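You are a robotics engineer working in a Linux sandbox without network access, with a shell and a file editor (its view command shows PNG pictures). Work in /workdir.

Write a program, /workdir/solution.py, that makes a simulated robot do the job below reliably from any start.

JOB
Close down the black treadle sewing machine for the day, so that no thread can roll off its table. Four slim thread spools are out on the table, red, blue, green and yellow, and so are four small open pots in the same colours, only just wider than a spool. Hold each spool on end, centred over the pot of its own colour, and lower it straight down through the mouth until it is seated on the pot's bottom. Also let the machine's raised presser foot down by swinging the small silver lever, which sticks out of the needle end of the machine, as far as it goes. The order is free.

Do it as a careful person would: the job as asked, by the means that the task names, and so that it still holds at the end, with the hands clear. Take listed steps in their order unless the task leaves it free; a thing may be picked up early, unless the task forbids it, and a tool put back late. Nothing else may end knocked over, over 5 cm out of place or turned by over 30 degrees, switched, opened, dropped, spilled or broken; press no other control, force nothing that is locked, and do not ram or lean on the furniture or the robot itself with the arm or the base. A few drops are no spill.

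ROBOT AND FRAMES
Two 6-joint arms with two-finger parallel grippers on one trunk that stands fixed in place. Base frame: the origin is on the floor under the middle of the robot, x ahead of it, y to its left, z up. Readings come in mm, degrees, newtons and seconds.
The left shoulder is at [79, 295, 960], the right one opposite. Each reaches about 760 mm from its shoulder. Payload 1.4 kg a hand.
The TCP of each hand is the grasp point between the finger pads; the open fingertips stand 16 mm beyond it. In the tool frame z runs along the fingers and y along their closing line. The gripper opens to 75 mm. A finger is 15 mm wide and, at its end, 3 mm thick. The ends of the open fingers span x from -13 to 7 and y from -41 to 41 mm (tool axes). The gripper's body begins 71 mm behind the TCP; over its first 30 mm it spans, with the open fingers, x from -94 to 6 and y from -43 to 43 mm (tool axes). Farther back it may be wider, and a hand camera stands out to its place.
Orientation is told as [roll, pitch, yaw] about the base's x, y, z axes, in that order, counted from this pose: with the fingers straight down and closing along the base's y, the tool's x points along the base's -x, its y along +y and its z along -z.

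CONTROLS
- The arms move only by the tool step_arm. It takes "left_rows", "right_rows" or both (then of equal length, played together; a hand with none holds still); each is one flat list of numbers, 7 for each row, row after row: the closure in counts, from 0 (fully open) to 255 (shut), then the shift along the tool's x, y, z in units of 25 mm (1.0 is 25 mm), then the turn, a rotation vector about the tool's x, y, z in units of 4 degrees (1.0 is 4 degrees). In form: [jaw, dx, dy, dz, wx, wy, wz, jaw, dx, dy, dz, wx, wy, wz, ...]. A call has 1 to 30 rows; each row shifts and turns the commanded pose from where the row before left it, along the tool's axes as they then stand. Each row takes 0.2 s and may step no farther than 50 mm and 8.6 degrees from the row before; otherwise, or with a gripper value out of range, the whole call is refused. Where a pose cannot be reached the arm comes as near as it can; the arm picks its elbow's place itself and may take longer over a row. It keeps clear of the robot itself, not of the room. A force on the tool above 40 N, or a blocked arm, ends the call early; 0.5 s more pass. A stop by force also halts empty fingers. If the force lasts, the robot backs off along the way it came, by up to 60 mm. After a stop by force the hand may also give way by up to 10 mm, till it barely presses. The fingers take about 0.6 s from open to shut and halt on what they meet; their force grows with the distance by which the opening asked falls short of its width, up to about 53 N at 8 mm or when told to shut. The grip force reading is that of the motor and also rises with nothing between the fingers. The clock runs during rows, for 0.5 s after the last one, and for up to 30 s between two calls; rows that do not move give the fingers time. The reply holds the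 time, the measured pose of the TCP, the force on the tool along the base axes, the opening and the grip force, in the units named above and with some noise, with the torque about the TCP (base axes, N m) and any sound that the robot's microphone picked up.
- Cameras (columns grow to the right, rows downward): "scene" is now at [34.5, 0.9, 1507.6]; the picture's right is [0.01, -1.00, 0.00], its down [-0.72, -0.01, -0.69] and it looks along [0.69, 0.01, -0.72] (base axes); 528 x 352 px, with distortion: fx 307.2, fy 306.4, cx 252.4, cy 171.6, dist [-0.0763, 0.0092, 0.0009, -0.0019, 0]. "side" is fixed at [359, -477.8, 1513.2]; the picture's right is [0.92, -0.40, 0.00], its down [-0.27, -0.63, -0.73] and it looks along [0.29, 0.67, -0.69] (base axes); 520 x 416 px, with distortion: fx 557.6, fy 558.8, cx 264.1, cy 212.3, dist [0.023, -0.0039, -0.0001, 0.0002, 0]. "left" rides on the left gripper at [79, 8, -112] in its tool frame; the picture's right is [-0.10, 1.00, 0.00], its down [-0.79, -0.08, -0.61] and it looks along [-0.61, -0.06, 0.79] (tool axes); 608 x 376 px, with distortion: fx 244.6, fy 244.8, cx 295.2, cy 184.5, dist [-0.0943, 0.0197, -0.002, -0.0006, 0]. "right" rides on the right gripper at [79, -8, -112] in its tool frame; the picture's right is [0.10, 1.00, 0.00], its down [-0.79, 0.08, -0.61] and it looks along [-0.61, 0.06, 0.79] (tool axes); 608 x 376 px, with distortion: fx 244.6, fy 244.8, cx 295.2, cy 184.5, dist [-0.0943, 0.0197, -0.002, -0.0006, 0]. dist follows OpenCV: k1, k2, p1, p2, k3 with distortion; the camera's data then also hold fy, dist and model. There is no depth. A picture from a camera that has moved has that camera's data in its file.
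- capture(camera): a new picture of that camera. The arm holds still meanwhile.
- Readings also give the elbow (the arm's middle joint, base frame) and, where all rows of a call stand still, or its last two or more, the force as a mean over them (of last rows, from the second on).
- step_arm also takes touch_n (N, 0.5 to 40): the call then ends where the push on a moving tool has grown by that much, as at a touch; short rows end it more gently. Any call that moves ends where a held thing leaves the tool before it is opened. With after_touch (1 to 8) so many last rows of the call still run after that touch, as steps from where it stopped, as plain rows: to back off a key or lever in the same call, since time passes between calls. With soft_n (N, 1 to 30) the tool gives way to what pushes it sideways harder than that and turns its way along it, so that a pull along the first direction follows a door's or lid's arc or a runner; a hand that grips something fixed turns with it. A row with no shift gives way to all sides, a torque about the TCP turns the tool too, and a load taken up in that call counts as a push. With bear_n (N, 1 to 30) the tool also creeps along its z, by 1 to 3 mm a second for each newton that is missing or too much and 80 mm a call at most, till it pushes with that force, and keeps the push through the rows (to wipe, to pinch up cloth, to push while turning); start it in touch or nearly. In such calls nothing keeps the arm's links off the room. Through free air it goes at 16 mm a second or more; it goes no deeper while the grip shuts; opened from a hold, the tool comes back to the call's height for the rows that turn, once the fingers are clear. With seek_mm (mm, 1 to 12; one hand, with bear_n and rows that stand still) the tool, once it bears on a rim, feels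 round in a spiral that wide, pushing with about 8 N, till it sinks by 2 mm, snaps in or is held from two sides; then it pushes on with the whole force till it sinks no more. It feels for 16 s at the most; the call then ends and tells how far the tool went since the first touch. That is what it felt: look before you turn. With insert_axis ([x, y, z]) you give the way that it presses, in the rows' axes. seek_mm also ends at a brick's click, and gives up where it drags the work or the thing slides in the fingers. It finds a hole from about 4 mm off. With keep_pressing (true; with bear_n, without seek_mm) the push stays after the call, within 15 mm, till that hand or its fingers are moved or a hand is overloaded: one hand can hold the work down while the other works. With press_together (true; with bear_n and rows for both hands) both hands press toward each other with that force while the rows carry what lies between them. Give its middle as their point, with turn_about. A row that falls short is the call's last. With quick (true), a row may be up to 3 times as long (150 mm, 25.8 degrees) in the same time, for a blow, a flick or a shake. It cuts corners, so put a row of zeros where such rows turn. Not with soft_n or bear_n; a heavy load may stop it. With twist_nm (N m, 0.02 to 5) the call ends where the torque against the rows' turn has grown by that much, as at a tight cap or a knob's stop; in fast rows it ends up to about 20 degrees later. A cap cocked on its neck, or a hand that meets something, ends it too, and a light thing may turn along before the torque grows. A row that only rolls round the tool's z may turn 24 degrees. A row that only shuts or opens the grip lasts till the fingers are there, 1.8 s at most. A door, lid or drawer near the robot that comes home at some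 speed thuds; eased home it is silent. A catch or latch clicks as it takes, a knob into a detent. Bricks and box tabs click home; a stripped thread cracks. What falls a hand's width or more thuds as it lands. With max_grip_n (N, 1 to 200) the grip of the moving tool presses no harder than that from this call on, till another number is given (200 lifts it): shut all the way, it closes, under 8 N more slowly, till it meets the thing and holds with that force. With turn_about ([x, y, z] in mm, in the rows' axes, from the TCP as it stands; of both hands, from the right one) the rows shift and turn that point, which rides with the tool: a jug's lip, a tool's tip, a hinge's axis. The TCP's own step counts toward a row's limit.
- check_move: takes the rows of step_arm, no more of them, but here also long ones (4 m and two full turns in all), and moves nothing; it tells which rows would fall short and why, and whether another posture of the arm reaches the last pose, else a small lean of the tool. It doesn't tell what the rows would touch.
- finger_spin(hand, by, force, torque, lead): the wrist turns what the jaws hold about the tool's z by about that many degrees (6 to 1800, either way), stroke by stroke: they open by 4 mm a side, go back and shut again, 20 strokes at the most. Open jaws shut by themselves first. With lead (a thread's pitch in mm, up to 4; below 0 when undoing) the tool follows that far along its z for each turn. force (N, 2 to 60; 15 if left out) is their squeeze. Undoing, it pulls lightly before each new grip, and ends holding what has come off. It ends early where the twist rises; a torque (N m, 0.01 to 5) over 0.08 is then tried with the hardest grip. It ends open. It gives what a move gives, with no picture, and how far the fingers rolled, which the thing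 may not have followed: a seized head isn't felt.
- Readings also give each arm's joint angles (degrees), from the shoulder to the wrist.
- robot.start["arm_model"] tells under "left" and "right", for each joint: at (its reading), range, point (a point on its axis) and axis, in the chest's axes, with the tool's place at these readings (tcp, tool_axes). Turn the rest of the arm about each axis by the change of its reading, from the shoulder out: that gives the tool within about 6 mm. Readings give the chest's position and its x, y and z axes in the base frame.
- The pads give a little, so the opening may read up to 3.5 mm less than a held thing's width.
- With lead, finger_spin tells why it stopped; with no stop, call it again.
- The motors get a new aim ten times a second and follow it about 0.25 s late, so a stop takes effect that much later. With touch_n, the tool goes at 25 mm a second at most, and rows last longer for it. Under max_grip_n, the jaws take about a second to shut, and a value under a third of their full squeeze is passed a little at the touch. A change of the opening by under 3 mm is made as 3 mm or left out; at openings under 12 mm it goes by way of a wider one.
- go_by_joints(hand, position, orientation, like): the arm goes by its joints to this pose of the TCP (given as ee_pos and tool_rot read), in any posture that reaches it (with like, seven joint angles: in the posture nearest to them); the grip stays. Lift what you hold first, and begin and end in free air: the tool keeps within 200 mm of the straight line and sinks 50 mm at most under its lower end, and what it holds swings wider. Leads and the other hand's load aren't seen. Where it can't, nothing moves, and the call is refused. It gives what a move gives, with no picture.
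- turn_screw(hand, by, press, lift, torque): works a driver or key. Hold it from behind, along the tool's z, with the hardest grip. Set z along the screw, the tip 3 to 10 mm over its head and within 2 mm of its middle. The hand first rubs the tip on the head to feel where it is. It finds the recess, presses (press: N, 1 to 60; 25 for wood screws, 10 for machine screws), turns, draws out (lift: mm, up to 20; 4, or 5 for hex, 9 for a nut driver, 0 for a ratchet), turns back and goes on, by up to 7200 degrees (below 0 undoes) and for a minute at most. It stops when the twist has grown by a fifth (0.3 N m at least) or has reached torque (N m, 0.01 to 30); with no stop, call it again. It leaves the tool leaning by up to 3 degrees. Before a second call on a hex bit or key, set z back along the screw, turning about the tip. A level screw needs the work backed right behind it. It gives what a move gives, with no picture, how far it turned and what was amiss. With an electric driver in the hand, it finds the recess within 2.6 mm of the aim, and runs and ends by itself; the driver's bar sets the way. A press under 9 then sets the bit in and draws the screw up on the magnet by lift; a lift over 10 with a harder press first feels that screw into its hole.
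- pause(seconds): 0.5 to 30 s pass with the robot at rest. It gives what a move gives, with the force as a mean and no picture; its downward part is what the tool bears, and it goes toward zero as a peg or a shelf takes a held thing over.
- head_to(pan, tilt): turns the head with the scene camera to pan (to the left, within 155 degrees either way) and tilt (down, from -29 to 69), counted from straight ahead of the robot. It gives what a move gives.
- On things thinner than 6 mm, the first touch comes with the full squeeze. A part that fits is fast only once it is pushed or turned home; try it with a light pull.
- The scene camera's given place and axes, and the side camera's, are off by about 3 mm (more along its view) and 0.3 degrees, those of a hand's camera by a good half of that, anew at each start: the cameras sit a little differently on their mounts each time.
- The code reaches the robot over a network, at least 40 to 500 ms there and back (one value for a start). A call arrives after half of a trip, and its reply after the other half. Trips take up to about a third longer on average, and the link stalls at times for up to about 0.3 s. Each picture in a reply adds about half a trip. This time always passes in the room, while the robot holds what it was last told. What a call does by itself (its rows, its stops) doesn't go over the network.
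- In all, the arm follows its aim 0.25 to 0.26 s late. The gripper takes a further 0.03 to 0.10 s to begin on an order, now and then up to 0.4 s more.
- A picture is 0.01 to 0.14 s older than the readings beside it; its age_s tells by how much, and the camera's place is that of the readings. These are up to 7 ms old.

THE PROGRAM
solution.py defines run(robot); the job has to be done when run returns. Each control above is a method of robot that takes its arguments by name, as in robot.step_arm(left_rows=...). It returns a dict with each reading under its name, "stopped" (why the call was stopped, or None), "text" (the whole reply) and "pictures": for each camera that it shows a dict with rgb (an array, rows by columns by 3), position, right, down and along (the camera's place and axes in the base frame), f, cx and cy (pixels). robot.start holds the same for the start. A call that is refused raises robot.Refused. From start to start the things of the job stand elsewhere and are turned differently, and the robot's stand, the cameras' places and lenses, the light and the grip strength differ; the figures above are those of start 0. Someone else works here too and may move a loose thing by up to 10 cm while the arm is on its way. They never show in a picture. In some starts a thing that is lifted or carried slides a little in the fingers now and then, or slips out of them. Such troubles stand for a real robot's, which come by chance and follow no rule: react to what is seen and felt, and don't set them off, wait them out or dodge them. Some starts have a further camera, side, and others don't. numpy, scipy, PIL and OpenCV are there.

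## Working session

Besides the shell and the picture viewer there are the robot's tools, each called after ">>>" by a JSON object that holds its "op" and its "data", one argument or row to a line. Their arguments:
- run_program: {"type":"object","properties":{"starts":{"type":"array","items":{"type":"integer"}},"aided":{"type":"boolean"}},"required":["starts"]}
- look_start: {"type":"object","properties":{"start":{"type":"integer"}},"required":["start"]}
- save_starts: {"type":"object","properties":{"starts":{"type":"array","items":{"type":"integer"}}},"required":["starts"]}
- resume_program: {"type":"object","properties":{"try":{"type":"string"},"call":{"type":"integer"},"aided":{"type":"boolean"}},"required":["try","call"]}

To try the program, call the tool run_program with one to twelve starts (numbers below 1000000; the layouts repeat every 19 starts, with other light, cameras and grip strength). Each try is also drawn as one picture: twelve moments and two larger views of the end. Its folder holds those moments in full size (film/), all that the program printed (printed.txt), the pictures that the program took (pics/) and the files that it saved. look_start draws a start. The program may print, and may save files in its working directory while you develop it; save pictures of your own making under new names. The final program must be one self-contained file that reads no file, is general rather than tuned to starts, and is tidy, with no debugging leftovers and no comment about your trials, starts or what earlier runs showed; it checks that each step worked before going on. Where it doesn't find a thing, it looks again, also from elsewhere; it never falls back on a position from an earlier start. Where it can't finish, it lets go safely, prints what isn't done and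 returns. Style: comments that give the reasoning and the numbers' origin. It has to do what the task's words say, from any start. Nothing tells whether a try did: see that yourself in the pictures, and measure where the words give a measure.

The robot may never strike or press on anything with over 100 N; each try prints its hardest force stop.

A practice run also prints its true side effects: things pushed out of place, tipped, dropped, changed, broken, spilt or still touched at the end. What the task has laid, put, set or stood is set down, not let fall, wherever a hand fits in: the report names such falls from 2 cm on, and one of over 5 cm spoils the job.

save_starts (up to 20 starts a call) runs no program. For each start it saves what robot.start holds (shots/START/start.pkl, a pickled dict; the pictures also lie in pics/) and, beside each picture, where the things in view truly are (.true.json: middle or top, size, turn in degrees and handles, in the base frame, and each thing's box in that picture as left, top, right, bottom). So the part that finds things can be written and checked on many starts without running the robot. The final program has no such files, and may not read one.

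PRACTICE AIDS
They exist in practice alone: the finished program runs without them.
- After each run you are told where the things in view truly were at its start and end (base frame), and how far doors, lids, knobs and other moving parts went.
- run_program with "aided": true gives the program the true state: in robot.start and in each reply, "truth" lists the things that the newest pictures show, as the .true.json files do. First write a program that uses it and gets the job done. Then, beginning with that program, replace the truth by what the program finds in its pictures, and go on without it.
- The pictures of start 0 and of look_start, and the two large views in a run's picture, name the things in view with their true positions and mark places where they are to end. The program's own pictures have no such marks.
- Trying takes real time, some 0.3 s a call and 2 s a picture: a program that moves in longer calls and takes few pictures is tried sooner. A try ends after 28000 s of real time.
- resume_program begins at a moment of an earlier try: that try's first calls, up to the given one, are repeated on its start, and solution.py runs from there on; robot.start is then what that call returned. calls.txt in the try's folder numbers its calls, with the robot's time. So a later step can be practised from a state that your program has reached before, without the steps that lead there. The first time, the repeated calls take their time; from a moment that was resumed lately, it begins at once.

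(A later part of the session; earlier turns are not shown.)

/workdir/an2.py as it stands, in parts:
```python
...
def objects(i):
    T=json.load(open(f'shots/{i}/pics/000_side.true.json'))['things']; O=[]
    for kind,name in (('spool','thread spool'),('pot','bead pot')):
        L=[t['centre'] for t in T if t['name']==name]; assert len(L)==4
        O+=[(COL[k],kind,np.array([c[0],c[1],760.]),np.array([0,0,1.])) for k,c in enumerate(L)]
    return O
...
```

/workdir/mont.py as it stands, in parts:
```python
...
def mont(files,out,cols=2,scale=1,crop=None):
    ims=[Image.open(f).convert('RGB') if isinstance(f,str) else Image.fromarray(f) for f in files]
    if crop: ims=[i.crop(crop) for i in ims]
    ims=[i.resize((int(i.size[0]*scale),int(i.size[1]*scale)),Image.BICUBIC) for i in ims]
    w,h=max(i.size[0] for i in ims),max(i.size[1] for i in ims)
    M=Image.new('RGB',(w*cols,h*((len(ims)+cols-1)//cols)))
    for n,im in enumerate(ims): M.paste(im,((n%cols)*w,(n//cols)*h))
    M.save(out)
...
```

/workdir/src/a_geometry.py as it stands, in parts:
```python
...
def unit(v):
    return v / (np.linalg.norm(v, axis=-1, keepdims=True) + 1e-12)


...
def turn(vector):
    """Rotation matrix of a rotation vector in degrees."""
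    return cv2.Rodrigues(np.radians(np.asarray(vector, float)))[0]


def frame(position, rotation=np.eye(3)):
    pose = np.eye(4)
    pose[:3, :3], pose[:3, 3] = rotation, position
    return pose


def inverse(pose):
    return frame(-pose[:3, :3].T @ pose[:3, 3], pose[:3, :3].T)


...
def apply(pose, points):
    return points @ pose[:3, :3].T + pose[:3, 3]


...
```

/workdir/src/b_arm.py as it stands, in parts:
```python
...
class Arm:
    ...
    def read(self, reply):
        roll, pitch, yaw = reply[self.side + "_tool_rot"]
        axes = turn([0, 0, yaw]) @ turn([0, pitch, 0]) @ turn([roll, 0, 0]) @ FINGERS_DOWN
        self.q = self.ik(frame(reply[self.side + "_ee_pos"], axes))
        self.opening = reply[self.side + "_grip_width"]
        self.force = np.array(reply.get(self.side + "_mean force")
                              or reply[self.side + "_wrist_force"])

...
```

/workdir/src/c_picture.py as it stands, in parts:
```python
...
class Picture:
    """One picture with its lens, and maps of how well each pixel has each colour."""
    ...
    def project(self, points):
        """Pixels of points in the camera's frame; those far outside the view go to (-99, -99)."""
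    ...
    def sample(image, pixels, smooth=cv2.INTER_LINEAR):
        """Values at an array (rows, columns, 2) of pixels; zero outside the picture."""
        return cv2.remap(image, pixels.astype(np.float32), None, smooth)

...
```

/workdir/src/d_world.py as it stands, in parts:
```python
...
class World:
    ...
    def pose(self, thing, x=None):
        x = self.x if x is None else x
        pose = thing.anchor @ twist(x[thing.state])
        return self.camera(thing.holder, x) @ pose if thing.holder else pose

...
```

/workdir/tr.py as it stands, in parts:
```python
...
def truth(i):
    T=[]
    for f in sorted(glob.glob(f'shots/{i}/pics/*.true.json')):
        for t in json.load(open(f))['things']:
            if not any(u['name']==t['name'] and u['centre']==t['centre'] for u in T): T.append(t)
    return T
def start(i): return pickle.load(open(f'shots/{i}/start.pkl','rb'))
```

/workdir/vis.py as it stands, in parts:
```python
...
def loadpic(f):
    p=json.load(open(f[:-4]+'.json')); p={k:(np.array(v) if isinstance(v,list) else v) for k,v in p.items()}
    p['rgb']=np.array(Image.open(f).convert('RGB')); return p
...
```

```bash
cd /workdir/src; cat c_picture.py d_world.py
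```

```text
# ---------------------------------------------------------------------------- pictures
def picture_pose(data):
    u, _, vt = np.linalg.svd(np.array([data["right"], data["down"], data["along"]], float).T)
    return frame(data["position"], u @ vt)


def ring_points(rings):
    angles = np.linspace(0, 2 * np.pi, 24, endpoint=False)
    return np.array([[r * np.cos(a), r * np.sin(a), h] for r, h in rings for a in angles])


SHAPES = {kind: ring_points(rings) for kind, rings in RINGS.items()}


class Picture:
    """One picture with its lens, and maps of how well each pixel has each colour."""

    def __init__(self, data):
        self.data, self.pose = data, picture_pose(data)
        rgb = np.asarray(data["rgb"], np.float32)
        self.height, self.width = rgb.shape[:2]
        self.rgb = cv2.GaussianBlur(rgb, (0, 0), 0.7)
        # Log ratios of the channels hardly change with light and shade. The limits lie between
        # the cream table (0.05, -0.2), the greys (0, 0) and the palest faces of the things.
        logs = np.log(self.rgb + 8)
        a, b = logs[..., 0] - logs[..., 1], logs[..., 2] - logs[..., 1]
        self.maps = {
            "red": ramp(a, 0.25, 0.45) * ramp(a + b, 0.05, 0.25),
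            "blue": ramp(b - a, 0.12, 0.3) * ramp(b, 0.03, 0.13),
            "green": ramp(-a, 0.05, 0.17) * ramp(-b, -0.16, -0.06),
            "yellow": ramp(-b, 0.33, 0.5) * ramp(-a, -0.42, -0.3) * ramp(a, -0.12, -0.02),
            "dark": -logs.mean(axis=2),
        }

    def project(self, points):
        """Pixels of points in the camera's frame; those far outside the view go to (-99, -99)."""
        z = np.maximum(points[..., 2], 1.0)
        x, y = points[..., 0] / z, points[..., 1] / z
        r2 = x * x + y * y
        k1, k2, p1, p2, k3 = self.data.get("dist", np.zeros(5))
        gain = 1 + r2 * (k1 + r2 * (k2 + r2 * k3))
        u = self.data["f"] * (x * gain + 2 * p1 * x * y + p2 * (r2 + 2 * x * x)) + self.data["cx"]
        v = (self.data.get("fy", self.data["f"])
             * (y * gain + p1 * (r2 + 2 * y * y) + 2 * p2 * x * y) + self.data["cy"])
        return np.where((r2 < 9)[..., None], np.stack([u, v], -1), -99.0)

    @staticmethod
    def sample(image, pixels, smooth=cv2.INTER_LINEAR):
        """Values at an array (rows, columns, 2) of pixels; zero outside the picture."""
        return cv2.remap(image, pixels.astype(np.float32), None, smooth)

    def cover(self, points):
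        """Mask of the convex hull of points in the camera's frame."""
        mask = np.zeros((self.height, self.width), np.uint8)
        pixels = self.project(points)
        pixels = pixels[pixels[:, 0] != -99]
        if len(pixels) > 2:
            cv2.fillConvexPoly(mask, cv2.convexHull(pixels.round().astype(np.int32)), 1)
        return mask

    def outline(self, pose, kind):
        """Points along the silhouette of a round thing, in its frame, and their normals."""
        points = SHAPES[kind]
        pixels = self.project(apply(pose, points))
        if (pixels[:, 0] == -99).any():
            return np.zeros((0, 3)), np.zeros((0, 2))
        hull = cv2.convexHull(pixels.astype(np.float32), returnPoints=False)[:, 0]
        sides = pixels[np.roll(hull, -1)] - pixels[hull]
        ends = np.r_[0, np.cumsum(np.linalg.norm(sides, axis=1) + 1e-9)]
        along = np.arange(0, ends[-1], max(1.5, ends[-1] / 120))
        k = np.searchsorted(ends, along, "right") - 1
        part = ((along - ends[k]) / (ends[k + 1] - ends[k]))[:, None]
        return (points[hull[k]] * (1 - part) + points[np.roll(hull, -1)[k]] * part,
                unit(sides[k, ::-1] * [1, -1]))

    def curve(self, pose, points, tangents, outward):
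        """Normals in the picture of a fixed edge, given by points in the thing's frame."""
        pixels = self.project(apply(pose, points))
        normals = unit(self.project(apply(pose, points + tangents)) - pixels)[:, ::-1] * [1, -1]
        away = self.project(apply(pose, points + outward)) - pixels
        return points, normals * np.sign((normals * away).sum(axis=1))[:, None]

    def edges(self, colour, pixels, normals, reach):
        """Offset along each normal of the sharp edge where the colour ends; nan for none."""
        t = np.arange(-reach - 6, reach + 6.01, 0.5)
        lines = pixels[:, None] + t[None, :, None] * normals[:, None]
        rgb = self.sample(self.rgb, lines, cv2.INTER_CUBIC)
        member = self.sample(self.maps[colour], lines)
        k = np.arange(12, len(t) - 12)
        # A glossy side pales towards its rim, so the colour is sought up to 6 px inside.
        drop = np.clip(np.max([member[:, k - j] for j in (3, 6, 9, 12)], axis=0)
                       - np.mean([member[:, k + j] for j in (3, 4, 5, 6)], axis=0), 0, 1)
        slope = np.zeros(member.shape)
        slope[:, 1:-1] = np.linalg.norm(rgb[:, 2:] - rgb[:, :-2], axis=2)
        peak = (slope[:, k] >= slope[:, k - 1]) & (slope[:, k] > slope[:, k + 1])
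        sharp = np.clip(slope[:, k] - (slope[:, k - 4] + slope[:, k + 4]) / 2, 0, None)
        score = (drop * np.sqrt(sharp) * peak * (slope[:, k] > 4) * (drop > 0.35)
                 * np.exp(-(t[k] / reach) ** 2))
        row, best = np.arange(len(pixels)), k[score.argmax(axis=1)]
        a, b, c = (slope[row, best + j] for j in (-1, 0, 1))
        offset = t[best] + 0.25 * (a - c) / np.minimum(a - 2 * b + c, -1e-6)
        return np.where(score.max(axis=1) > 0, offset, np.nan)

    def match(self, kind, colour, feet, axes, clear):
        """For many guesses of a thing's foot and axis in the camera's frame: by how much more
        the colour lies just inside the silhouette than just outside (1 at best), and the share
        of the silhouette that is in clear view."""
        (_, low), (end_r, high) = RINGS[kind][0], RINGS[kind][-1]
        radius = RINGS[kind][:, 0].max()
        view = feet + axes * (low + high) / 2
        margin = np.maximum(2.2, 1.3 * np.linalg.norm(view, axis=1) / self.data["f"])
        side = unit(np.cross(axes, view))
        up = unit(np.cross(view, side))
        back = np.cross(side, axes) * np.sign((np.cross(side, axes) * up).sum(axis=1))[:, None]
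        # Each row: the point as multiples of side, back and axis, its normal of side and up.
        arc = np.radians([35, 65, 90, 115, 145])
        table = np.array(
            [[s * radius, 0, h, s, 0] for s in (-1, 1) for h in np.linspace(low + 4, high - 4, 5)]
            + [[end_r * np.cos(a), s * end_r * np.sin(a), h, np.cos(a), s * np.sin(a)]
               for s, h in ((-1, low), (1, high)) for a in arc])
        points = feet[:, None] + table[:, :3] @ np.stack([side, back, axes], 1)
        normals = table[:, 3:] @ np.stack([side, up], 1) * margin[:, None, None]
        inside, outside = self.project(points - normals), self.project(points + normals)
        shown = self.sample(clear, inside) * self.sample(clear, outside)
        gain = self.sample(self.maps[colour], inside) - self.sample(self.maps[colour], outside)
        return (gain * shown).sum(axis=1) / (shown.sum(axis=1) + 2), shown.mean(axis=1)

    def overhead(self, camera, image, xs, ys, z):
        """The image laid out on the level plane at height z, with x along its rows."""
        x, y = np.meshgrid(xs, ys)
        points = np.stack([x, y, np.full(x.shape, z)], -1)
        return self.sample(image, self.project(apply(inverse(camera), points)))


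# ---------------------------------------------------------------------------- the estimate
class Thing:
    """A spool, a pot or the machine. Its pose is anchor, then six entries of the state;
    the anchor is in the base frame, or in the camera's frame of the arm that holds it."""

    def __init__(self, kind, colour, first):
        self.kind, self.colour, self.state = kind, colour, np.arange(first, first + 6)
        self.anchor, self.holder = None, None
        self.name = "machine" if kind == "machine" else f"{colour} {kind}"


class World:
    """Kalman filter over the errors of the robot's readings and the poses of the things."""

    # Standard deviations, from comparing the joint readings with poses fitted to pictures.
    OFFSET = np.array([0.7, 0.7, 0.7, 1.5, 2.5, 3.0])     # each joint's steady error
    PLAY = np.array([0.1, 0.15, 0.15, 0.3, 0.35, 0.35])   # its backlash and flex,
    PLAY_TRAVEL = np.array([2, 8, 8, 8, 2, 2.0])          # renewed over this much travel
    MOUNT = np.array([2, 2, 2, 0.4, 0.4, 0.4])
    HEAD = np.array([2.5, 2.5, 4, 0.3, 0.3, 0.3])
    STANDING = np.array([1, 1, 0, 0, 0, 0.0])

    def __init__(self, robot, arms):
        self.robot, self.arms = robot, arms
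        self.head = np.arange(6)
        self.errors = {"left": np.arange(6, 24).reshape(3, 6),    # offset, play, mount
                       "right": np.arange(24, 42).reshape(3, 6)}
        self.spools = {c: Thing("spool", c, 42 + 6 * k) for k, c in enumerate(COLOURS)}
        self.pots = {c: Thing("pot", c, 66 + 6 * k) for k, c in enumerate(COLOURS)}
        self.machine = Thing("machine", "dark", 90)
        self.jar = None
        arm = np.r_[self.OFFSET, self.PLAY, self.MOUNT]
        self.x = np.zeros(96)
        self.P = np.diag(np.r_[self.HEAD, arm, arm, np.zeros(54)] ** 2)
        self.last_q = {side: arm.q for side, arm in arms.items()}
        self.random = np.random.default_rng(0)
        self.picture = None

    @property
    def things(self):
        return [t for t in (*self.spools.values(), *self.pots.values()) if t.anchor is not None]

    # ---- poses under a state
    def camera(self, name, x=None):
        x = self.x if x is None else x
        if name == "scene":
            return self.picture.pose @ twist(x[self.head])
        arm, (offset, play, mount) = self.arms[name], x[self.errors[name]]
        return arm.fk(arm.q + offset + play) @ arm.mount @ twist(mount)

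    def tool(self, arm):
        """Where the TCP truly is: the fingers are taken to sit rigidly before the camera."""
        return self.camera(arm.side) @ inverse(arm.mount)

    def joints_for(self, arm, pose):
        """The joint readings at which the TCP truly has this pose."""
        offset, play, mount = self.x[self.errors[arm.side]]
        return arm.ik(pose @ arm.mount @ inverse(arm.mount @ twist(mount))) - offset - play

    def tool_at(self, arm, q):
        offset, play, mount = self.x[self.errors[arm.side]]
        return arm.fk(q + offset + play) @ arm.mount @ twist(mount) @ inverse(arm.mount)

    def pose(self, thing, x=None):
        x = self.x if x is None else x
        pose = thing.anchor @ twist(x[thing.state])
        return self.camera(thing.holder, x) @ pose if thing.holder else pose

    # ---- changes of the state
    def place(self, thing, pose, spread, holder=None):
        """Start a thing's estimate afresh at this pose in the base frame."""
        thing.holder = holder
        thing.anchor = inverse(self.camera(holder)) @ pose if holder else pose
        self.x[thing.state] = 0
        self.P[thing.state, :] = self.P[:, thing.state] = 0
        self.loosen(thing, spread)

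    def loosen(self, thing, spread):
        self.P[thing.state, thing.state] += np.asarray(spread, float) ** 2

    def attach(self, thing, side):
        """Let a thing ride with a hand, keeping what is known of its pose. Its y axis is
        turned along the closing line, so that its ways of sliding are entries of the state."""
        self.follow_arms()
        pose = self.pose(thing)
        y = pose[:3, :3].T @ self.tool(self.arms[side])[:3, 1]
        spin = twist(np.r_[0, 0, 0, 0, 0, np.degrees(np.arctan2(-y[0], y[1]))])
        anchor = inverse(self.camera(side)) @ pose @ spin

        def in_hand(x):
            return untwist(inverse(self.camera(side, x) @ anchor) @ self.pose(thing, x) @ spin)

        change = np.eye(len(self.x))
        change[thing.state] = jacobian(in_hand, self.x, self.columns(side, [thing]))[1]
        self.P = change @ self.P @ change.T
        self.x[thing.state] = 0
        thing.anchor, thing.holder = anchor, side

    def follow_arms(self):
        for side, arm in self.arms.items():
            keep = np.exp(-abs(arm.q - self.last_q[side]) / self.PLAY_TRAVEL)
            play = self.errors[side][1]
            self.x[play] *= keep
            self.P[play, :] *= keep[:, None]
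            self.P[:, play] *= keep
            self.P[play, play] += (1 - keep ** 2) * self.PLAY ** 2
            self.last_q[side] = arm.q

    def columns(self, name, things):
        """The entries of the state that bear on this camera's view of these things."""
        sides = {name, *(t.holder for t in things)} & set(self.arms)
        parts = ([self.head] * (name == "scene") + [self.errors[s].ravel() for s in sides]
                 + [t.state for t in things])
        return [k for k in np.concatenate(parts) if self.P[k, k] > 0]

    # ---- looking
    def capture(self, name):
        self.name = name
        self.picture = Picture(self.robot.capture(camera=name)["pictures"][name])
        self.follow_arms()
        self.blocked = np.zeros((self.picture.height, self.picture.width), np.uint8)
        for side, arm in self.arms.items():
            view = inverse(self.camera(name)) @ self.tool(arm)
            for part, points in hand_points(side, arm.opening).items():
                if side != name or part in ("finger", "other finger", "body"):
                    self.blocked |= self.picture.cover(apply(view, points))

    def seen_from(self, thing, x=None):
        return inverse(self.camera(self.name, x)) @ self.pose(thing, x)

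    def clear_views(self, x):
        """For each thing, the pixels where neither a hand nor another thing spoils its edge."""
        poses = {t: self.seen_from(t, x) for t in self.things}
        covers = {t: self.picture.cover(apply(p, SHAPES[t.kind])) for t, p in poses.items()}
        far = {t: np.linalg.norm(apply(p, 25 * UP)) for t, p in poses.items()}
        views = {}
        for thing in (*self.spools.values(), *self.pots.values(), self.machine):
            hidden = self.blocked * (thing.holder != self.name)
            for other, cover in covers.items():
                if other is not thing and (far[other] < far.get(thing, np.inf)
                                           or other.colour == thing.colour):
                    hidden = hidden | cover
            hidden = cv2.dilate(hidden.astype(np.uint8), np.ones((5, 5), np.uint8))
            hidden[:4], hidden[-4:], hidden[:, :4], hidden[:, -4:] = 1, 1, 1, 1
            views[thing] = 1 - hidden.astype(np.float32)
        return views

    def contours(self, thing, pose, clear):
        """The edges to look for: (map, points in the thing's frame, normals in the picture)."""
        picture, found = self.picture, []
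        if thing.kind == "machine":  # the front and the left edge of the black bed
            for ends, along, out in (
                    ([[BED_X[0] + 5, BED_Y[0], 1], [230, BED_Y[0], 1]], [1, 0, 0], [0, -1, 0]),
                    ([[BED_X[0], BED_Y[0] + 5, 1], [BED_X[0], -10, 1]], [0, 1, 0], [-1, 0, 0])):
                found.append(("dark", *picture.curve(pose, np.linspace(*ends, 40), along, out)))
        else:
            found.append((thing.colour, *picture.outline(pose, thing.kind)))
        eye = inverse(pose)[:3, 3]
        if thing.kind == "spool":  # the pale tube breaks the coloured outline
            clear = clear * (1 - cv2.dilate(picture.cover(apply(pose, SHAPES["core"])),
                                            np.ones((3, 3), np.uint8)))
        if thing.kind == "pot" and self.name != "scene" and eye[2] - POT_H > 0.2 * np.hypot(*eye[:2]):
            angles = np.arctan2(eye[1], eye[0]) + np.linspace(-1, 1, 20)  # the mouth's near edge
            out = np.stack([np.cos(angles), np.sin(angles), 0 * angles], 1)
            found.append(("dark", *picture.curve(pose, MOUTH_R * out + POT_H * UP,
                                                 np.cross(UP, out), out)))
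        for colour, points, normals in found:
            if len(points):
                pixels = picture.project(apply(pose, points))
                shown = picture.sample(clear, pixels[None])[0] > 0.5
                if shown.sum() >= 5:
                    yield colour, points[shown], normals[shown], pixels[shown]

    def fit(self, things, x, reaches):
        """Iterated update by the things' edges, beginning at x. Returns the new state, its
        covariance, and for each thing in view the counts of edge points (fitting, sought)."""
        picture, views = self.picture, self.clear_views(x)
        for reach in reaches:
            H, gradient, counts = np.zeros(self.P.shape), np.zeros(len(x)), {}
            for thing in things:
                pose = self.seen_from(thing, x)
                parts = [(points, normals, pixels, picture.edges(colour, pixels, normals, reach))
                         for colour, points, normals, pixels
                         in self.contours(thing, pose, views[thing])]
                if not parts:
                    continue
                points, normals, pixels, offsets = (np.concatenate(p) for p in zip(*parts))
                counts[thing] = (int((abs(offsets) < 1.5).sum()), len(offsets))
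                if np.isfinite(offsets).sum() < max(5, 0.25 * len(offsets)):
                    continue
                weights = np.nan_to_num(1 / (1 + (offsets / (0.35 * reach)) ** 2)) / 0.8 ** 2
                by_pose = jacobian(lambda v: (picture.project(apply(pose @ twist(v), points))
                                              * normals).sum(axis=1), np.zeros(6), range(6))[1]
                by_state = jacobian(lambda y: untwist(inverse(pose) @ self.seen_from(thing, y)),
                                    x, self.columns(self.name, [thing]))[1]
                # Errors that a whole outline shares: a shift and a swelling by gloss and blur,
                # a width that depends on how its facets are turned, and a little of its size.
                eye = inverse(pose)[:3, 3]
                radial = (by_pose[:, :2] * points[:, :2]).sum(axis=1)
                shared = np.column_stack([0.25 * normals, np.full(len(points), 0.3),
                                          0.015 * radial * (thing.kind != "machine"),
                                          0.003 * by_pose[:, :3] @ eye])
                weighted = shared * weights[:, None]
                W = np.diag(weights) - weighted @ np.linalg.solve(
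                    shared.T @ weighted + np.eye(shared.shape[1]), weighted.T)
                H += by_state.T @ (by_pose.T @ W @ by_pose) @ by_state
                gradient += by_state.T @ (by_pose.T @ W @ np.nan_to_num(offsets))
            P = np.linalg.solve(np.eye(len(x)) + self.P @ H, self.P)
            x = self.x + P @ (H @ (x - self.x) + gradient)
        return x, (P + P.T) / 2, counts

    def aim(self, things):
        """The state whose hand camera lays the things best over their colours: a random search
        within the camera's uncertainty, for where that is too wide for the search for edges."""
        camera = self.camera(self.name)
        _, J = jacobian(lambda x: untwist(inverse(camera) @ self.camera(self.name, x)),
                        self.x, self.columns(self.name, []))
        spread = J @ self.P @ J.T
        root, best = np.linalg.cholesky(spread), np.zeros(6)
        if np.trace(spread[3:, 3:]) < 1.5 ** 2:
            return self.x
        whole = np.ones((self.picture.height, self.picture.width), np.float32)
        for width, count in ((1.3, 3000), (0.4, 600), (0.15, 400)):
            guesses = best + width * self.random.standard_normal((count, 6))
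            guesses[0] = best
            moves = np.array([inverse(twist(root @ g)) for g in guesses])
            total = -0.02 * (guesses ** 2).sum(axis=1)
            for thing in things:
                poses = moves @ self.seen_from(thing)
                total += self.picture.match(thing.kind, thing.colour, poses[:, :3, 3],
                                            poses[:, :3, 2], whole)[0]
            best = guesses[total.argmax()]
        return self.x + self.P @ J.T @ np.linalg.solve(spread, root @ best)

    def best_of(self, thing, poses, clear, x=None):
        """Scores of guesses at a thing's pose in the base frame."""
        poses = inverse(self.camera(self.name, x)) @ poses
        score, shown = self.picture.match(thing.kind, thing.colour, poses[:, :3, 3],
                                          poses[:, :3, 2], clear)
        return score * (shown > 0.3)

    @staticmethod
    def grid(centre, half, step):
        """Upright poses on a square grid round a point."""
        ticks = np.arange(-half, half + step / 2, step)
        poses = np.tile(frame(centre), (len(ticks) ** 2, 1, 1))
        poses[:, :2, 3] += list(itertools.product(ticks, ticks))
        return poses

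    def recheck(self, thing, x, clear, count):
        """Is the thing plainly somewhere else than the fit has it? Then start it afresh there."""
        pose = self.pose(thing, x)
        if thing.holder:  # it may slide along itself, or swing about the grip near its top
            grip = frame((SPOOL_H - 10) * UP)
            guesses = np.array([pose @ grip @ twist([ahead, 0, up, 0, swing, 0]) @ inverse(grip)
                                for ahead in (-6, -3, 0, 3, 6) for up in range(-16, 9, 2)
                                for swing in range(-24, 25, 4)])
            spread = [1.5, 1, 2, 1.5, 3, 0]
        else:
            lost = count[0] < 0.4 * count[1]
            guesses = self.grid(pose[:3, 3], *((120, 3) if lost else (15, 1.5)))
            spread = 4 * self.STANDING
        scores = self.best_of(thing, np.r_[[pose], guesses], clear, x)
        if scores.max() < max(0.5, scores[0] + 0.15):
            return False
        best = guesses[scores.argmax() - 1]
        if thing.holder:
            best = self.camera(thing.holder) @ inverse(self.camera(thing.holder, x)) @ best
        self.place(thing, best, spread, thing.holder)
        x[thing.state] = 0
        return True

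    def look(self, name):
        """Take a picture and correct the estimate. Returns the things that were seen and those
        that were in clear view but not there."""
        self.capture(name)
        for thing in self.things:  # a held spool may creep; the rest only sway on their facets
            self.loosen(thing, [0.1, 0.05, 0.4, 0.1, 0.4, 0] if thing.holder
                        else 0.05 * self.STANDING)
        standing = [t for t in self.things if not t.holder]
        x = self.x if name == "scene" else self.aim(standing)
        things = self.things + [self.machine] * (self.machine.anchor is not None)
        x, P, counts = self.fit(things, x, (9, 6, 4, 2.5, 2))
        views = self.clear_views(x)
        self.moved = [t for t in self.things if t in counts and counts[t][1] >= 15
                      and self.recheck(t, x, views[t], counts[t])]
        if self.moved:
            x, P, counts = self.fit(things, x, (7, 5, 3.5, 2.5, 2))
        seen = {t for t, (good, sought) in counts.items() if good >= max(8, 0.45 * sought)}
        missing = {t for t, (good, sought) in counts.items() if sought >= 25 and good < 0.3 * sought}
        if missing:  # stray edges near a thing that is not there must not bend the estimate
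            x, P, _ = self.fit([t for t in things if t not in missing], x, (4, 2.5, 2))
        self.x, self.P, self.counts = x, P, counts
        return seen, missing
```

```bash
cd /workdir; cat src/e_survey.py t3.py tr.py exp_lib.py mont.py
```

```text
# ---------------------------------------------------------------------------- the survey
def find_machine(world):
    """Pose of the machine in the head's picture, or None: a black bed edged with two rows of
    gold diamonds, with pale table before it and at its needle end."""
    picture, step = world.picture, 4.0
    xs, ys = np.arange(100, 1500, step), np.arange(-900, 900, step)
    light = -picture.maps["dark"] + np.percentile(picture.maps["dark"], 10)
    gold = picture.maps["yellow"]
    black, pale = ramp(-light, 0.6, 1.1) * (1 - gold), ramp(light, -0.8, -0.4)
    layers = [picture.overhead(world.camera("scene"), layer.astype(np.float32), xs, ys,
                               TABLE + BED_H) for layer in (black, pale, gold)]
    half = 400
    x, y = np.meshgrid(*[np.arange(-half, half + 1, step)] * 2)
    best = (0.0, None)
    for yaw in range(-180, 1, 3):  # its front faces the robot
        axes = turn([0, 0, yaw])
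        u, w = x * axes[0, 0] + y * axes[1, 0], x * axes[0, 1] + y * axes[1, 1]

        def patch(us, ws):
            inside = ((u > us[0]) & (u < us[1]) & (w > ws[0]) & (w < ws[1])).astype(np.float32)
            return inside / inside.sum()

        rows = sum(patch((-15, 335), (row - 4, row + 4)) for row in GOLD_ROWS_Y)
        beside = sum(patch((-15, 335), (row - 18, row - 10)) for row in GOLD_ROWS_Y)
        inner = patch((BED_X[0], 0), (-95, 0)) + patch((0, 330), (-95, -60))
        outer = (patch((BED_X[0] - 25, BED_X[0] - 3), (BED_Y[0], -20))
                 + patch((BED_X[0], 240), (BED_Y[0] - 22, BED_Y[0] - 3)))
        score = sum(cv2.matchTemplate(layer, model, cv2.TM_CCORR) for layer, model
                    in zip(layers, ((inner - outer) / 4, (outer - inner) / 4, (rows - beside) / 2)))
        row, column = np.unravel_index(score.argmax(), score.shape)
        if score.max() > best[0]:
            best = (score.max(), frame([xs[column] + half, ys[row] + half, TABLE], axes))
    world.machine_score = best[0]
    return best[1] if best[0] > 0.75 else None


def find_jar(world):
    """Foot of the tall clear jar, or None. It shows by its mouth, a thin bright ring."""
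    picture, step = world.picture, 2.0
    xs, ys = np.arange(200, 1200, step), np.arange(-750, 750, step)
    light = picture.overhead(world.camera("scene"), -picture.maps["dark"], xs, ys, TABLE + JAR_H)
    light = cv2.GaussianBlur(light, (0, 0), 0.8)
    votes = np.zeros(light.shape, np.float32)
    angles = np.linspace(0, 2 * np.pi, 32, endpoint=False)
    for angle in angles:
        def at(radius):
            move = np.float32([[1, 0, -radius * np.cos(angle) / step],
                               [0, 1, -radius * np.sin(angle) / step]])
            return cv2.warpAffine(light, move, light.shape[::-1])
        votes += ramp(at(JAR_MOUTH_R) - np.maximum(at(JAR_MOUTH_R - 8), at(JAR_MOUTH_R + 8)),
                      0, 0.1) / len(angles)
    row, column = np.unravel_index(votes.argmax(), votes.shape)
    world.jar_score = votes.max()
    return np.array([xs[column], ys[row], TABLE]) if votes.max() > 0.45 else None


def find_standing(world, thing):
    """The likeliest places of a spool or pot that stands on the table, as (score, pose)."""
    picture, camera = world.picture, world.camera("scene")
    poses = world.grid([620, 0, TABLE], 420, 3)
    middles = picture.project(apply(inverse(camera), poses[:, :3, 3] + 20 * UP))
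    coloured = picture.sample(picture.maps[thing.colour], middles.reshape(281, -1, 2)).ravel()
    poses = poses[(coloured > 0.3) & on_table(world, poses[:, :3, 3])]
    if not len(poses):
        return []
    scores = world.best_of(thing, poses, 1 - world.blocked.astype(np.float32))
    # From above, a spool shows its pale tube and a pot its dark inside.
    height = SPOOL_H if thing.kind == "spool" else POT_H
    top, body = (picture.sample(picture.maps["dark"], picture.project(
        apply(inverse(camera), poses[None, :, :3, 3] + h * UP)))[0] for h in (height, 8))
    paler = ramp(body - top, -0.2, 0.3)
    scores = scores * (0.4 + 0.6 * (paler if thing.kind == "spool" else 1 - paler))
    found = []
    while len(found) < 4 and scores.max() > 0.3:
        found.append((scores.max(), poses[scores.argmax()]))
        scores = scores * (np.linalg.norm(poses[:, :3, 3] - found[-1][1][:3, 3], axis=1) > 15)
    return found


def on_table(world, points, margin=0):
    """Which points lie over the machine's table (measured from the machine)."""
    local = apply(inverse(world.pose(world.machine)), points)
    return ((local[..., 0] > -520 + margin) & (local[..., 0] < 440 - margin)
            & (local[..., 1] > TABLE_FRONT + margin) & (local[..., 1] < 100 - margin))
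exec(''.join(open(f'src/{n}.py').read() for n in ('a_geometry','b_arm','c_picture','d_world','e_survey')))
import tr,time,vis,glob
np.set_printoptions(precision=1,suppress=True)
def test(i,pic=None):
    s=tr.start(i)
    class Rb:
        start=s
        def capture(self,camera): return {'pictures':{'scene':pic or s['pictures']['scene']}}
    rb=Rb(); arms={k:Arm(rb,k) for k in('left','right')}; w=World(rb,arms); w.capture('scene'); T=tr.truth(i)
    if pic: w.blocked*=0
    t0=time.time(); m=find_machine(w); j=find_jar(w); lv=[t for t in T if 'lever' in t['name']][0]
    if m is None: print(i,'no machine',w.machine_score); return
    M=frame(np.r_[lv['pivot'][:2],760],turn([0,0,np.degrees(np.arctan2(lv['axis'][1],lv['axis'][0]))]))
    w.place(w.machine,m,[5,5,0,0,0,2]); o=[]
    for th in (*w.spools.values(),*w.pots.values()):
        f=find_standing(w,th); C=np.array([t['centre'] for t in T if th.kind in t['name'] and t['name']!='thread cop'])
        o.append('/'.join('%.2f(%d)'%(sc,np.linalg.norm(C[:,:2]-p[:2,3],axis=1).min()) for sc,p in f[:2]) or '-')
    print(i,'M %.2f'%w.machine_score,untwist(inverse(M)@m)[[0,1,5]],'jar %.2f'%w.jar_score,None if j is None else apply(inverse(M),j)[:2],*o,'%.1fs'%(time.time()-t0))
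for i in (0,4): test(i,vis.loadpic(sorted(glob.glob(f'runs/004_start{i}/pics/*scene.png'))[1]))
for i in range(19): test(i)
import json,glob,pickle
def truth(i):
    T=[]
    for f in sorted(glob.glob(f'shots/{i}/pics/*.true.json')):
        for t in json.load(open(f))['things']:
            if not any(u['name']==t['name'] and u['centre']==t['centre'] for u in T): T.append(t)
    return T
def start(i): return pickle.load(open(f'shots/{i}/start.pkl','rb'))
import pickle, time
LOG=[]
def show(tag,r,side):
    LOG.append((tag,r))
    with open('trace.txt','a') as f:
        if 'time' not in r: print(tag,list(r),r['text'][:200],file=f); return
        print(tag,'t',r['time'],'pos',r[side+'_ee_pos'],'rot',r[side+'_tool_rot'],'F',r[side+'_wrist_force'],'w',r[side+'_grip_width'],r[side+'_finger_force'],r['stopped'] or '',file=f)
def rows_to(p0,R0_,p1,R1,jaw,step=25,dstep=5,n=None):
    rv=Rot.from_matrix(R0_.T@R1).as_rotvec()
    n=n or max(1,int(np.ceil(max(np.linalg.norm(p1-p0)/step,np.degrees(np.linalg.norm(rv))/dstep))))
    rows=[];R=R0_;d=(p1-p0)/n;dR=Rot.from_rotvec(rv/n).as_matrix()
    for k in range(n):
        rows+=[jaw]+list(map(float,R.T@d/25))+list(map(float,np.degrees(rv/n)/4)); R=R@dR
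    return rows
def pose(r,side): return np.array(r[side+'_ee_pos']),rpy2R(r[side+'_tool_rot'])
def dump(): pickle.dump(LOG,open('log.pkl','wb'))
import sys
from PIL import Image
def mont(files,out,cols=2,scale=1,crop=None):
    ims=[Image.open(f).convert('RGB') if isinstance(f,str) else Image.fromarray(f) for f in files]
    if crop: ims=[i.crop(crop) for i in ims]
    ims=[i.resize((int(i.size[0]*scale),int(i.size[1]*scale)),Image.BICUBIC) for i in ims]
    w,h=max(i.size[0] for i in ims),max(i.size[1] for i in ims)
    M=Image.new('RGB',(w*cols,h*((len(ims)+cols-1)//cols)))
    for n,im in enumerate(ims): M.paste(im,((n%cols)*w,(n//cols)*h))
    M.save(out)
if __name__=='__main__': mont(sys.argv[4:],sys.argv[1],int(sys.argv[2]),float(sys.argv[3]))
```

```bash
cd /workdir; ls runs/004_start0/pics | head -80; python3 -c "
from mont import mont
import glob
mont([sorted(glob.glob(f'runs/004_start{i}/pics/*scene.png'))[1] for i in (0,4)],'v/a.png',1,3,crop=(100,60,450,250))
"; cat vis.py | head -30; cat an2.py | head -40
```

```text
000_left.json
000_left.png
000_right.json
000_right.png
000_scene.json
000_scene.png
000_side.json
000_side.png
004_scene.json
004_scene.png
007_left.json
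007_left.png
011_left.json
011_left.png
014_left.json
014_left.png
017_left.json
017_left.png
021_left.json
021_left.png
024_left.json
024_left.png
028_left.json
028_left.png
031_left.json
031_left.png
034_left.json
034_left.png
038_left.json
038_left.png
041_left.json
041_left.png
045_left.json
045_left.png
048_left.json
048_left.png
051_left.json
051_left.png
056_right.json
056_right.png
060_right.json
060_right.png
063_right.json
063_right.png
066_right.json
066_right.png
070_right.json
070_right.png
073_right.json
073_right.png
077_right.json
077_right.png
080_right.json
080_right.png
083_right.json
083_right.png
087_right.json
087_right.png
090_right.json
090_right.png
094_right.json
094_right.png
097_right.json
097_right.png
101_right.json
101_right.png
import numpy as np, cv2, json
from scipy.spatial.transform import Rotation as Rot
from scipy.ndimage import map_coordinates
from PIL import Image
def loadpic(f):
    p=json.load(open(f[:-4]+'.json')); p={k:(np.array(v) if isinstance(v,list) else v) for k,v in p.items()}
    p['rgb']=np.array(Image.open(f).convert('RGB')); return p
def campose(p):
    M=np.array([p['right'],p['down'],p['along']],float).T; u,_,vt=np.linalg.svd(M); return np.array(p['position'],float),u@vt
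def project(p,c,R,X):
    Y=(X-c)@R; z=np.maximum(Y[...,2],1e-3); x=Y[...,0]/z; y=Y[...,1]/z; r2=np.minimum(x*x+y*y,4)
    k1,k2,p1,p2,k3=p['dist']; g=1+r2*(k1+r2*(k2+r2*k3))
    return np.stack([p['f']*(x*g+2*p1*x*y+p2*(r2+2*x*x))+p['cx'],p['fy']*(y*g+p1*(r2+2*y*y)+2*p2*x*y)+p['cy']],-1)

COL=['red','blue','green','yellow']
SHAPE={'spool':np.array([[9.,2],[12.2,7],[12.2,49],[9,54]]),'pot':np.array([[15.,0],[16.7,3],[16.7,38]]),'core':np.array([[6.5,53],[6.5,56]])}
ANG=np.linspace(0,2*np.pi,24,endpoint=False)
def ramp(x,a,b): return np.clip((x-a)/(b-a),0,1)
def colour_maps(rgb):
    L=np.log(cv2.GaussianBlur(rgb.astype(np.float32),(0,0),0.6)+8)
    a=L[...,0]-L[...,1]; b=L[...,2]-L[...,1]
    return {'red':ramp(a,.25,.45)*ramp(a+b,.05,.25),'blue':ramp(b-a,.12,.3)*ramp(b,.03,.13),
            'green':ramp(-a,.05,.17)*ramp(-b,-.16,-.06),'yellow':ramp(-b,.33,.5)*ramp(-a,-.42,-.3)*ramp(a,-.12,-.02)}
def outline(p,c,R,base,axis,rings,step=2.):
    u=np.cross(axis,[1,0,0] if abs(axis[0])<.9 else [0,1,0]); u/=np.linalg.norm(u); v=np.cross(axis,u)
    D=np.cos(ANG)[:,None]*u+np.sin(ANG)[:,None]*v
    P=(base+rings[:,1,None,None]*axis+rings[:,0,None,None]*D).reshape(-1,3)
    if ((P-c)@R[:,2]).min()<20: return None
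    uv=project(p,c,R,P); idx=cv2.convexHull(uv.astype(np.float32),returnPoints=False)[:,0]; idx=np.append(idx,idx[0])
    e=np.diff(uv[idx],axis=0); l=np.linalg.norm(e,axis=1)+1e-9; s=np.append(0,np.cumsum(l))
from vis import *; from tr import *; from kin import *; import glob,re,pickle,sys; from mont import mont
np.set_printoptions(precision=1,suppress=True,linewidth=200)
def objects(i):
    T=json.load(open(f'shots/{i}/pics/000_side.true.json'))['things']; O=[]
    for kind,name in (('spool','thread spool'),('pot','bead pot')):
        L=[t['centre'] for t in T if t['name']==name]; assert len(L)==4
        O+=[(COL[k],kind,np.array([c[0],c[1],760.]),np.array([0,0,1.])) for k,c in enumerate(L)]
    return O
if __name__=='__main__':
  out=[]; ims=[]
  for i in (0,4):
    O=objects(i); F=sorted(glob.glob(f'runs/004_start{i}/pics/*.png'))[5:]
    A=[l for l in open(f'runs/004_start{i}/trace.txt') if l.startswith('at ')]
    for f,l in zip(F,A):
        side=l.split()[1]; v=[np.array(eval(x)) for x in re.findall(r'\[[^]]*\]',l)]
        p=prep(loadpic(f)); c,R,M,sd,med,fr=fitpose(p,O); c0,R0_=campose(p)
        q,_=ik(side,v[0],rpy2R(v[1])); Rt=rpy2R(v[1])
        out.append((i,side,f,q,v[0],Rt,c,R,M,sd))
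        tcp=c+R@R0_.T@(v[0]-c0)
        print(i,side[0],q[[0,1,3,4,5,6]].round(),'dTCP',tcp-v[0],'rot(tool)',Rt.T@np.degrees(Rot.from_matrix(R@R0_.T).as_rotvec()),'%.2f %.2f'%(med,fr),len(M))
        ims.append(draw(p,c,R,O,M)[330:])
  pickle.dump(out,open('an2.pkl','wb')); mont([ims[k] for k in (0,17,33,48)],'v/a.png',1,1)
```

View /workdir/v/a.png

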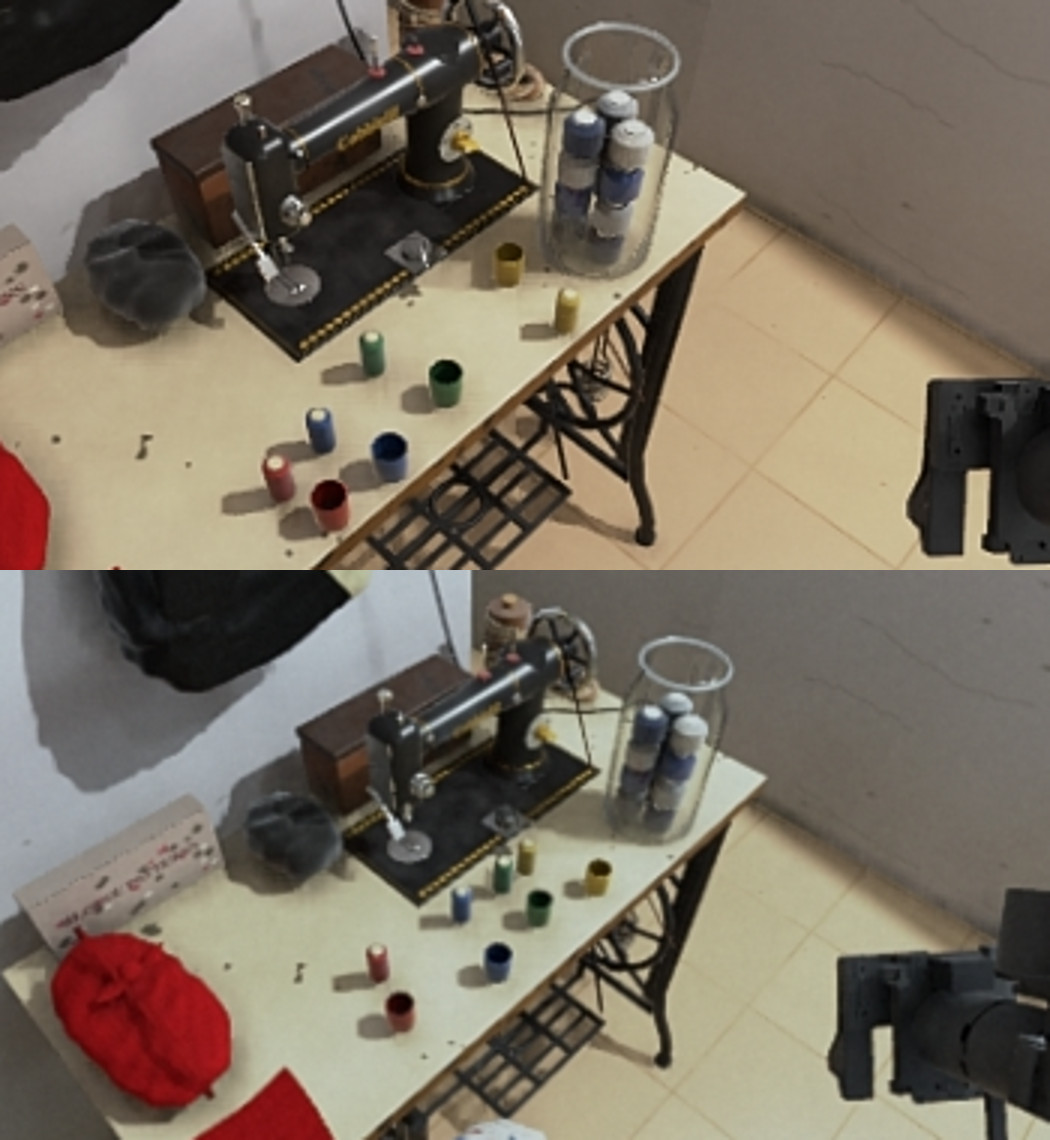

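```bash
cd /workdir; cat > lib.py <<'E'
import glob,os
PARTS=sorted(glob.glob('/workdir/src/[a-y]_*.py'))
exec(compile(''.join(open(f).read() for f in PARTS),'all','exec'))
import tr,time,vis
from mont import mont
np.set_printoptions(precision=1,suppress=True,linewidth=200)
E
cat > t4.py <<'E'
from lib import *
ims=[]
for i,box in ((0,(170,130,310,245)),(4,(200,140,340,255))):
    p=Picture(vis.loadpic(sorted(glob.glob(f'runs/004_start{i}/pics/*scene.png'))[1]))
    x0,y0,x1,y1=box
    m=p.maps; c=np.stack([m['red']+m['yellow'],m['green']+m['yellow'],m['blue']],-1)
    ims+=[np.asarray(p.data['rgb'])[y0:y1,x0:x1],(np.clip(c,0,1)*255).astype(np.uint8)[y0:y1,x0:x1]]
mont(ims,'v/a.png',2,4)
E
python3 t4.py
```

```text
(no output)
```

View /workdir/v/a.png

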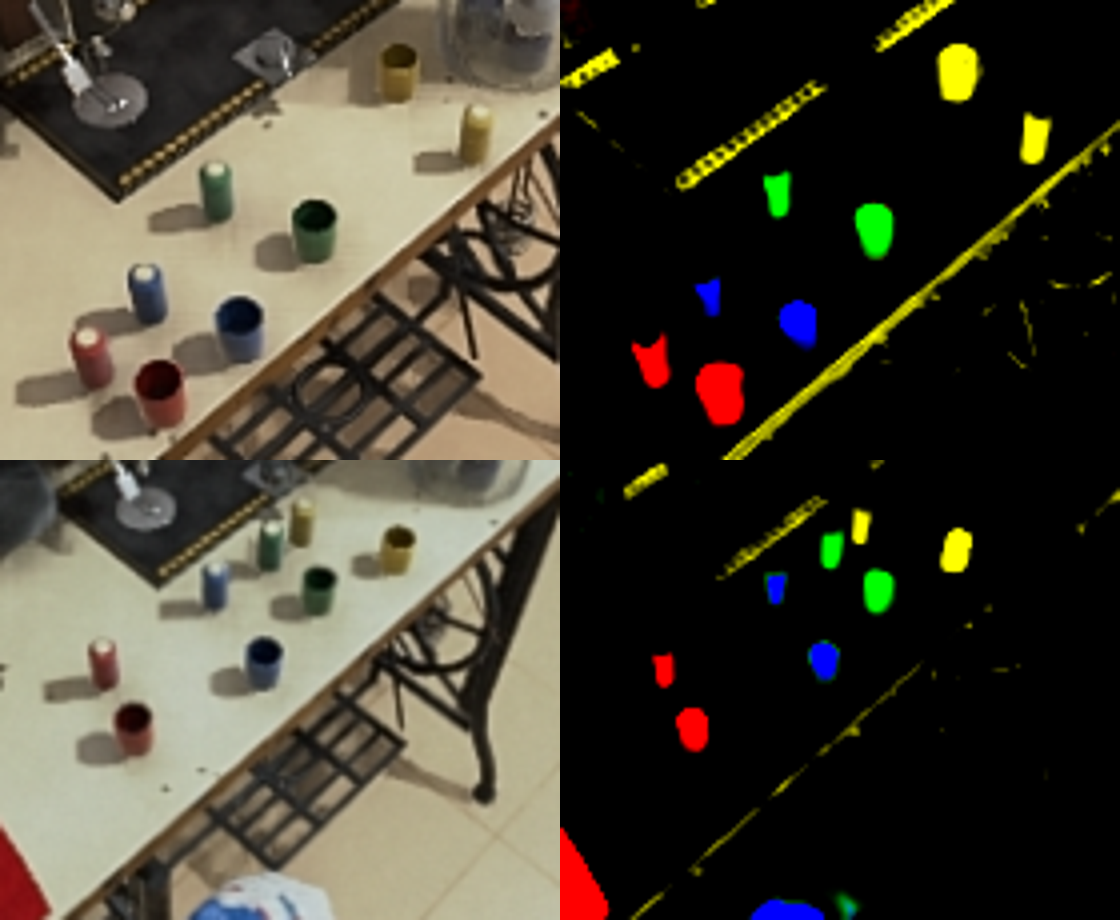

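```bash
cd /workdir; cat > t4.py <<'E'
from lib import *
import an2
np.set_printoptions(precision=2,suppress=True,linewidth=200)
rows={k:[] for k in ('scene','left','right')}; cols={}
for i in range(19):
    s=tr.start(i); T=tr.truth(i); lv=[t for t in T if 'lever' in t['name']][0]
    M=frame(np.r_[lv['pivot'][:2],760],turn([0,0,np.degrees(np.arctan2(lv['axis'][1],lv['axis'][0]))]))
    G=apply(M,np.array(list(itertools.product(np.arange(-200,260,15),np.arange(-280,-130,15),[0.]))))
    for k in rows:
        p=Picture(s['pictures'][k]); L=np.log(p.rgb+8)
        px=p.project(apply(inverse(p.pose),G)); v=p.sample(L,px[None])[0]; v=v[v.min(1)>4.2]
        if len(v)<20: continue
        t=np.median(np.c_[v[:,0]-v[:,1],v[:,2]-v[:,1],v.mean(1)],0); rows[k].append(t)
        if k=='scene':
            for c,kind,f,_ in an2.objects(i):
                d=unit((p.pose[:3,3]-f)*[1,1,0])
                q=p.sample(L,p.project(apply(inverse(p.pose),(f+d*(12 if kind=='spool' else 16)+20*UP)[None,None])))[0,0]
                cols.setdefault((c,kind),[]).append(np.r_[q[0]-q[1],q[2]-q[1],q.mean()]-t)
for k,v in rows.items(): v=np.array(v); print(k,len(v),v.min(0),np.median(v,0),v.max(0))
for k,v in sorted(cols.items()): v=np.array(v); v=v[abs(v-np.median(v,0))[:,:2].max(1)<.3]; print(k,len(v),v.min(0),np.median(v,0),v.max(0))
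E
python3 t4.py
```

```text
scene 19 [-0.02 -0.26  4.9 ] [ 0.05 -0.17  5.14] [ 0.1  -0.11  5.21]
left 19 [-0.   -0.25  5.06] [ 0.04 -0.16  5.15] [ 0.12 -0.1   5.42]
right 19 [-0.01 -0.21  5.02] [ 0.04 -0.17  5.18] [ 0.11 -0.12  5.4 ]
('blue', 'pot') 19 [-0.16  0.14 -1.01] [-0.04  0.21 -0.88] [ 0.    0.43 -0.7 ]
('blue', 'spool') 19 [-0.13  0.11 -1.28] [-0.05  0.22 -0.85] [ 0.02  0.36 -0.48]
('green', 'pot') 16 [-0.29 -0.23 -1.17] [-0.18 -0.18 -0.99] [-0.06  0.05 -0.64]
('green', 'spool') 19 [-0.29 -0.18 -1.47] [-0.13 -0.08 -0.99] [-0.05  0.18 -0.46]
('red', 'pot') 19 [ 0.27 -0.11 -1.33] [ 0.4  -0.06 -0.87] [ 0.6  -0.   -0.57]
('red', 'spool') 19 [ 0.16 -0.05 -1.29] [ 0.34  0.02 -0.87] [ 0.51  0.1  -0.34]
('yellow', 'pot') 13 [ 0.   -0.39 -1.91] [ 0.06  0.06 -1.4 ] [ 0.14  0.15 -0.37]
('yellow', 'spool') 12 [ 0.05 -0.43 -1.36] [ 0.1  -0.32 -0.79] [ 0.13  0.07 -0.27]
```

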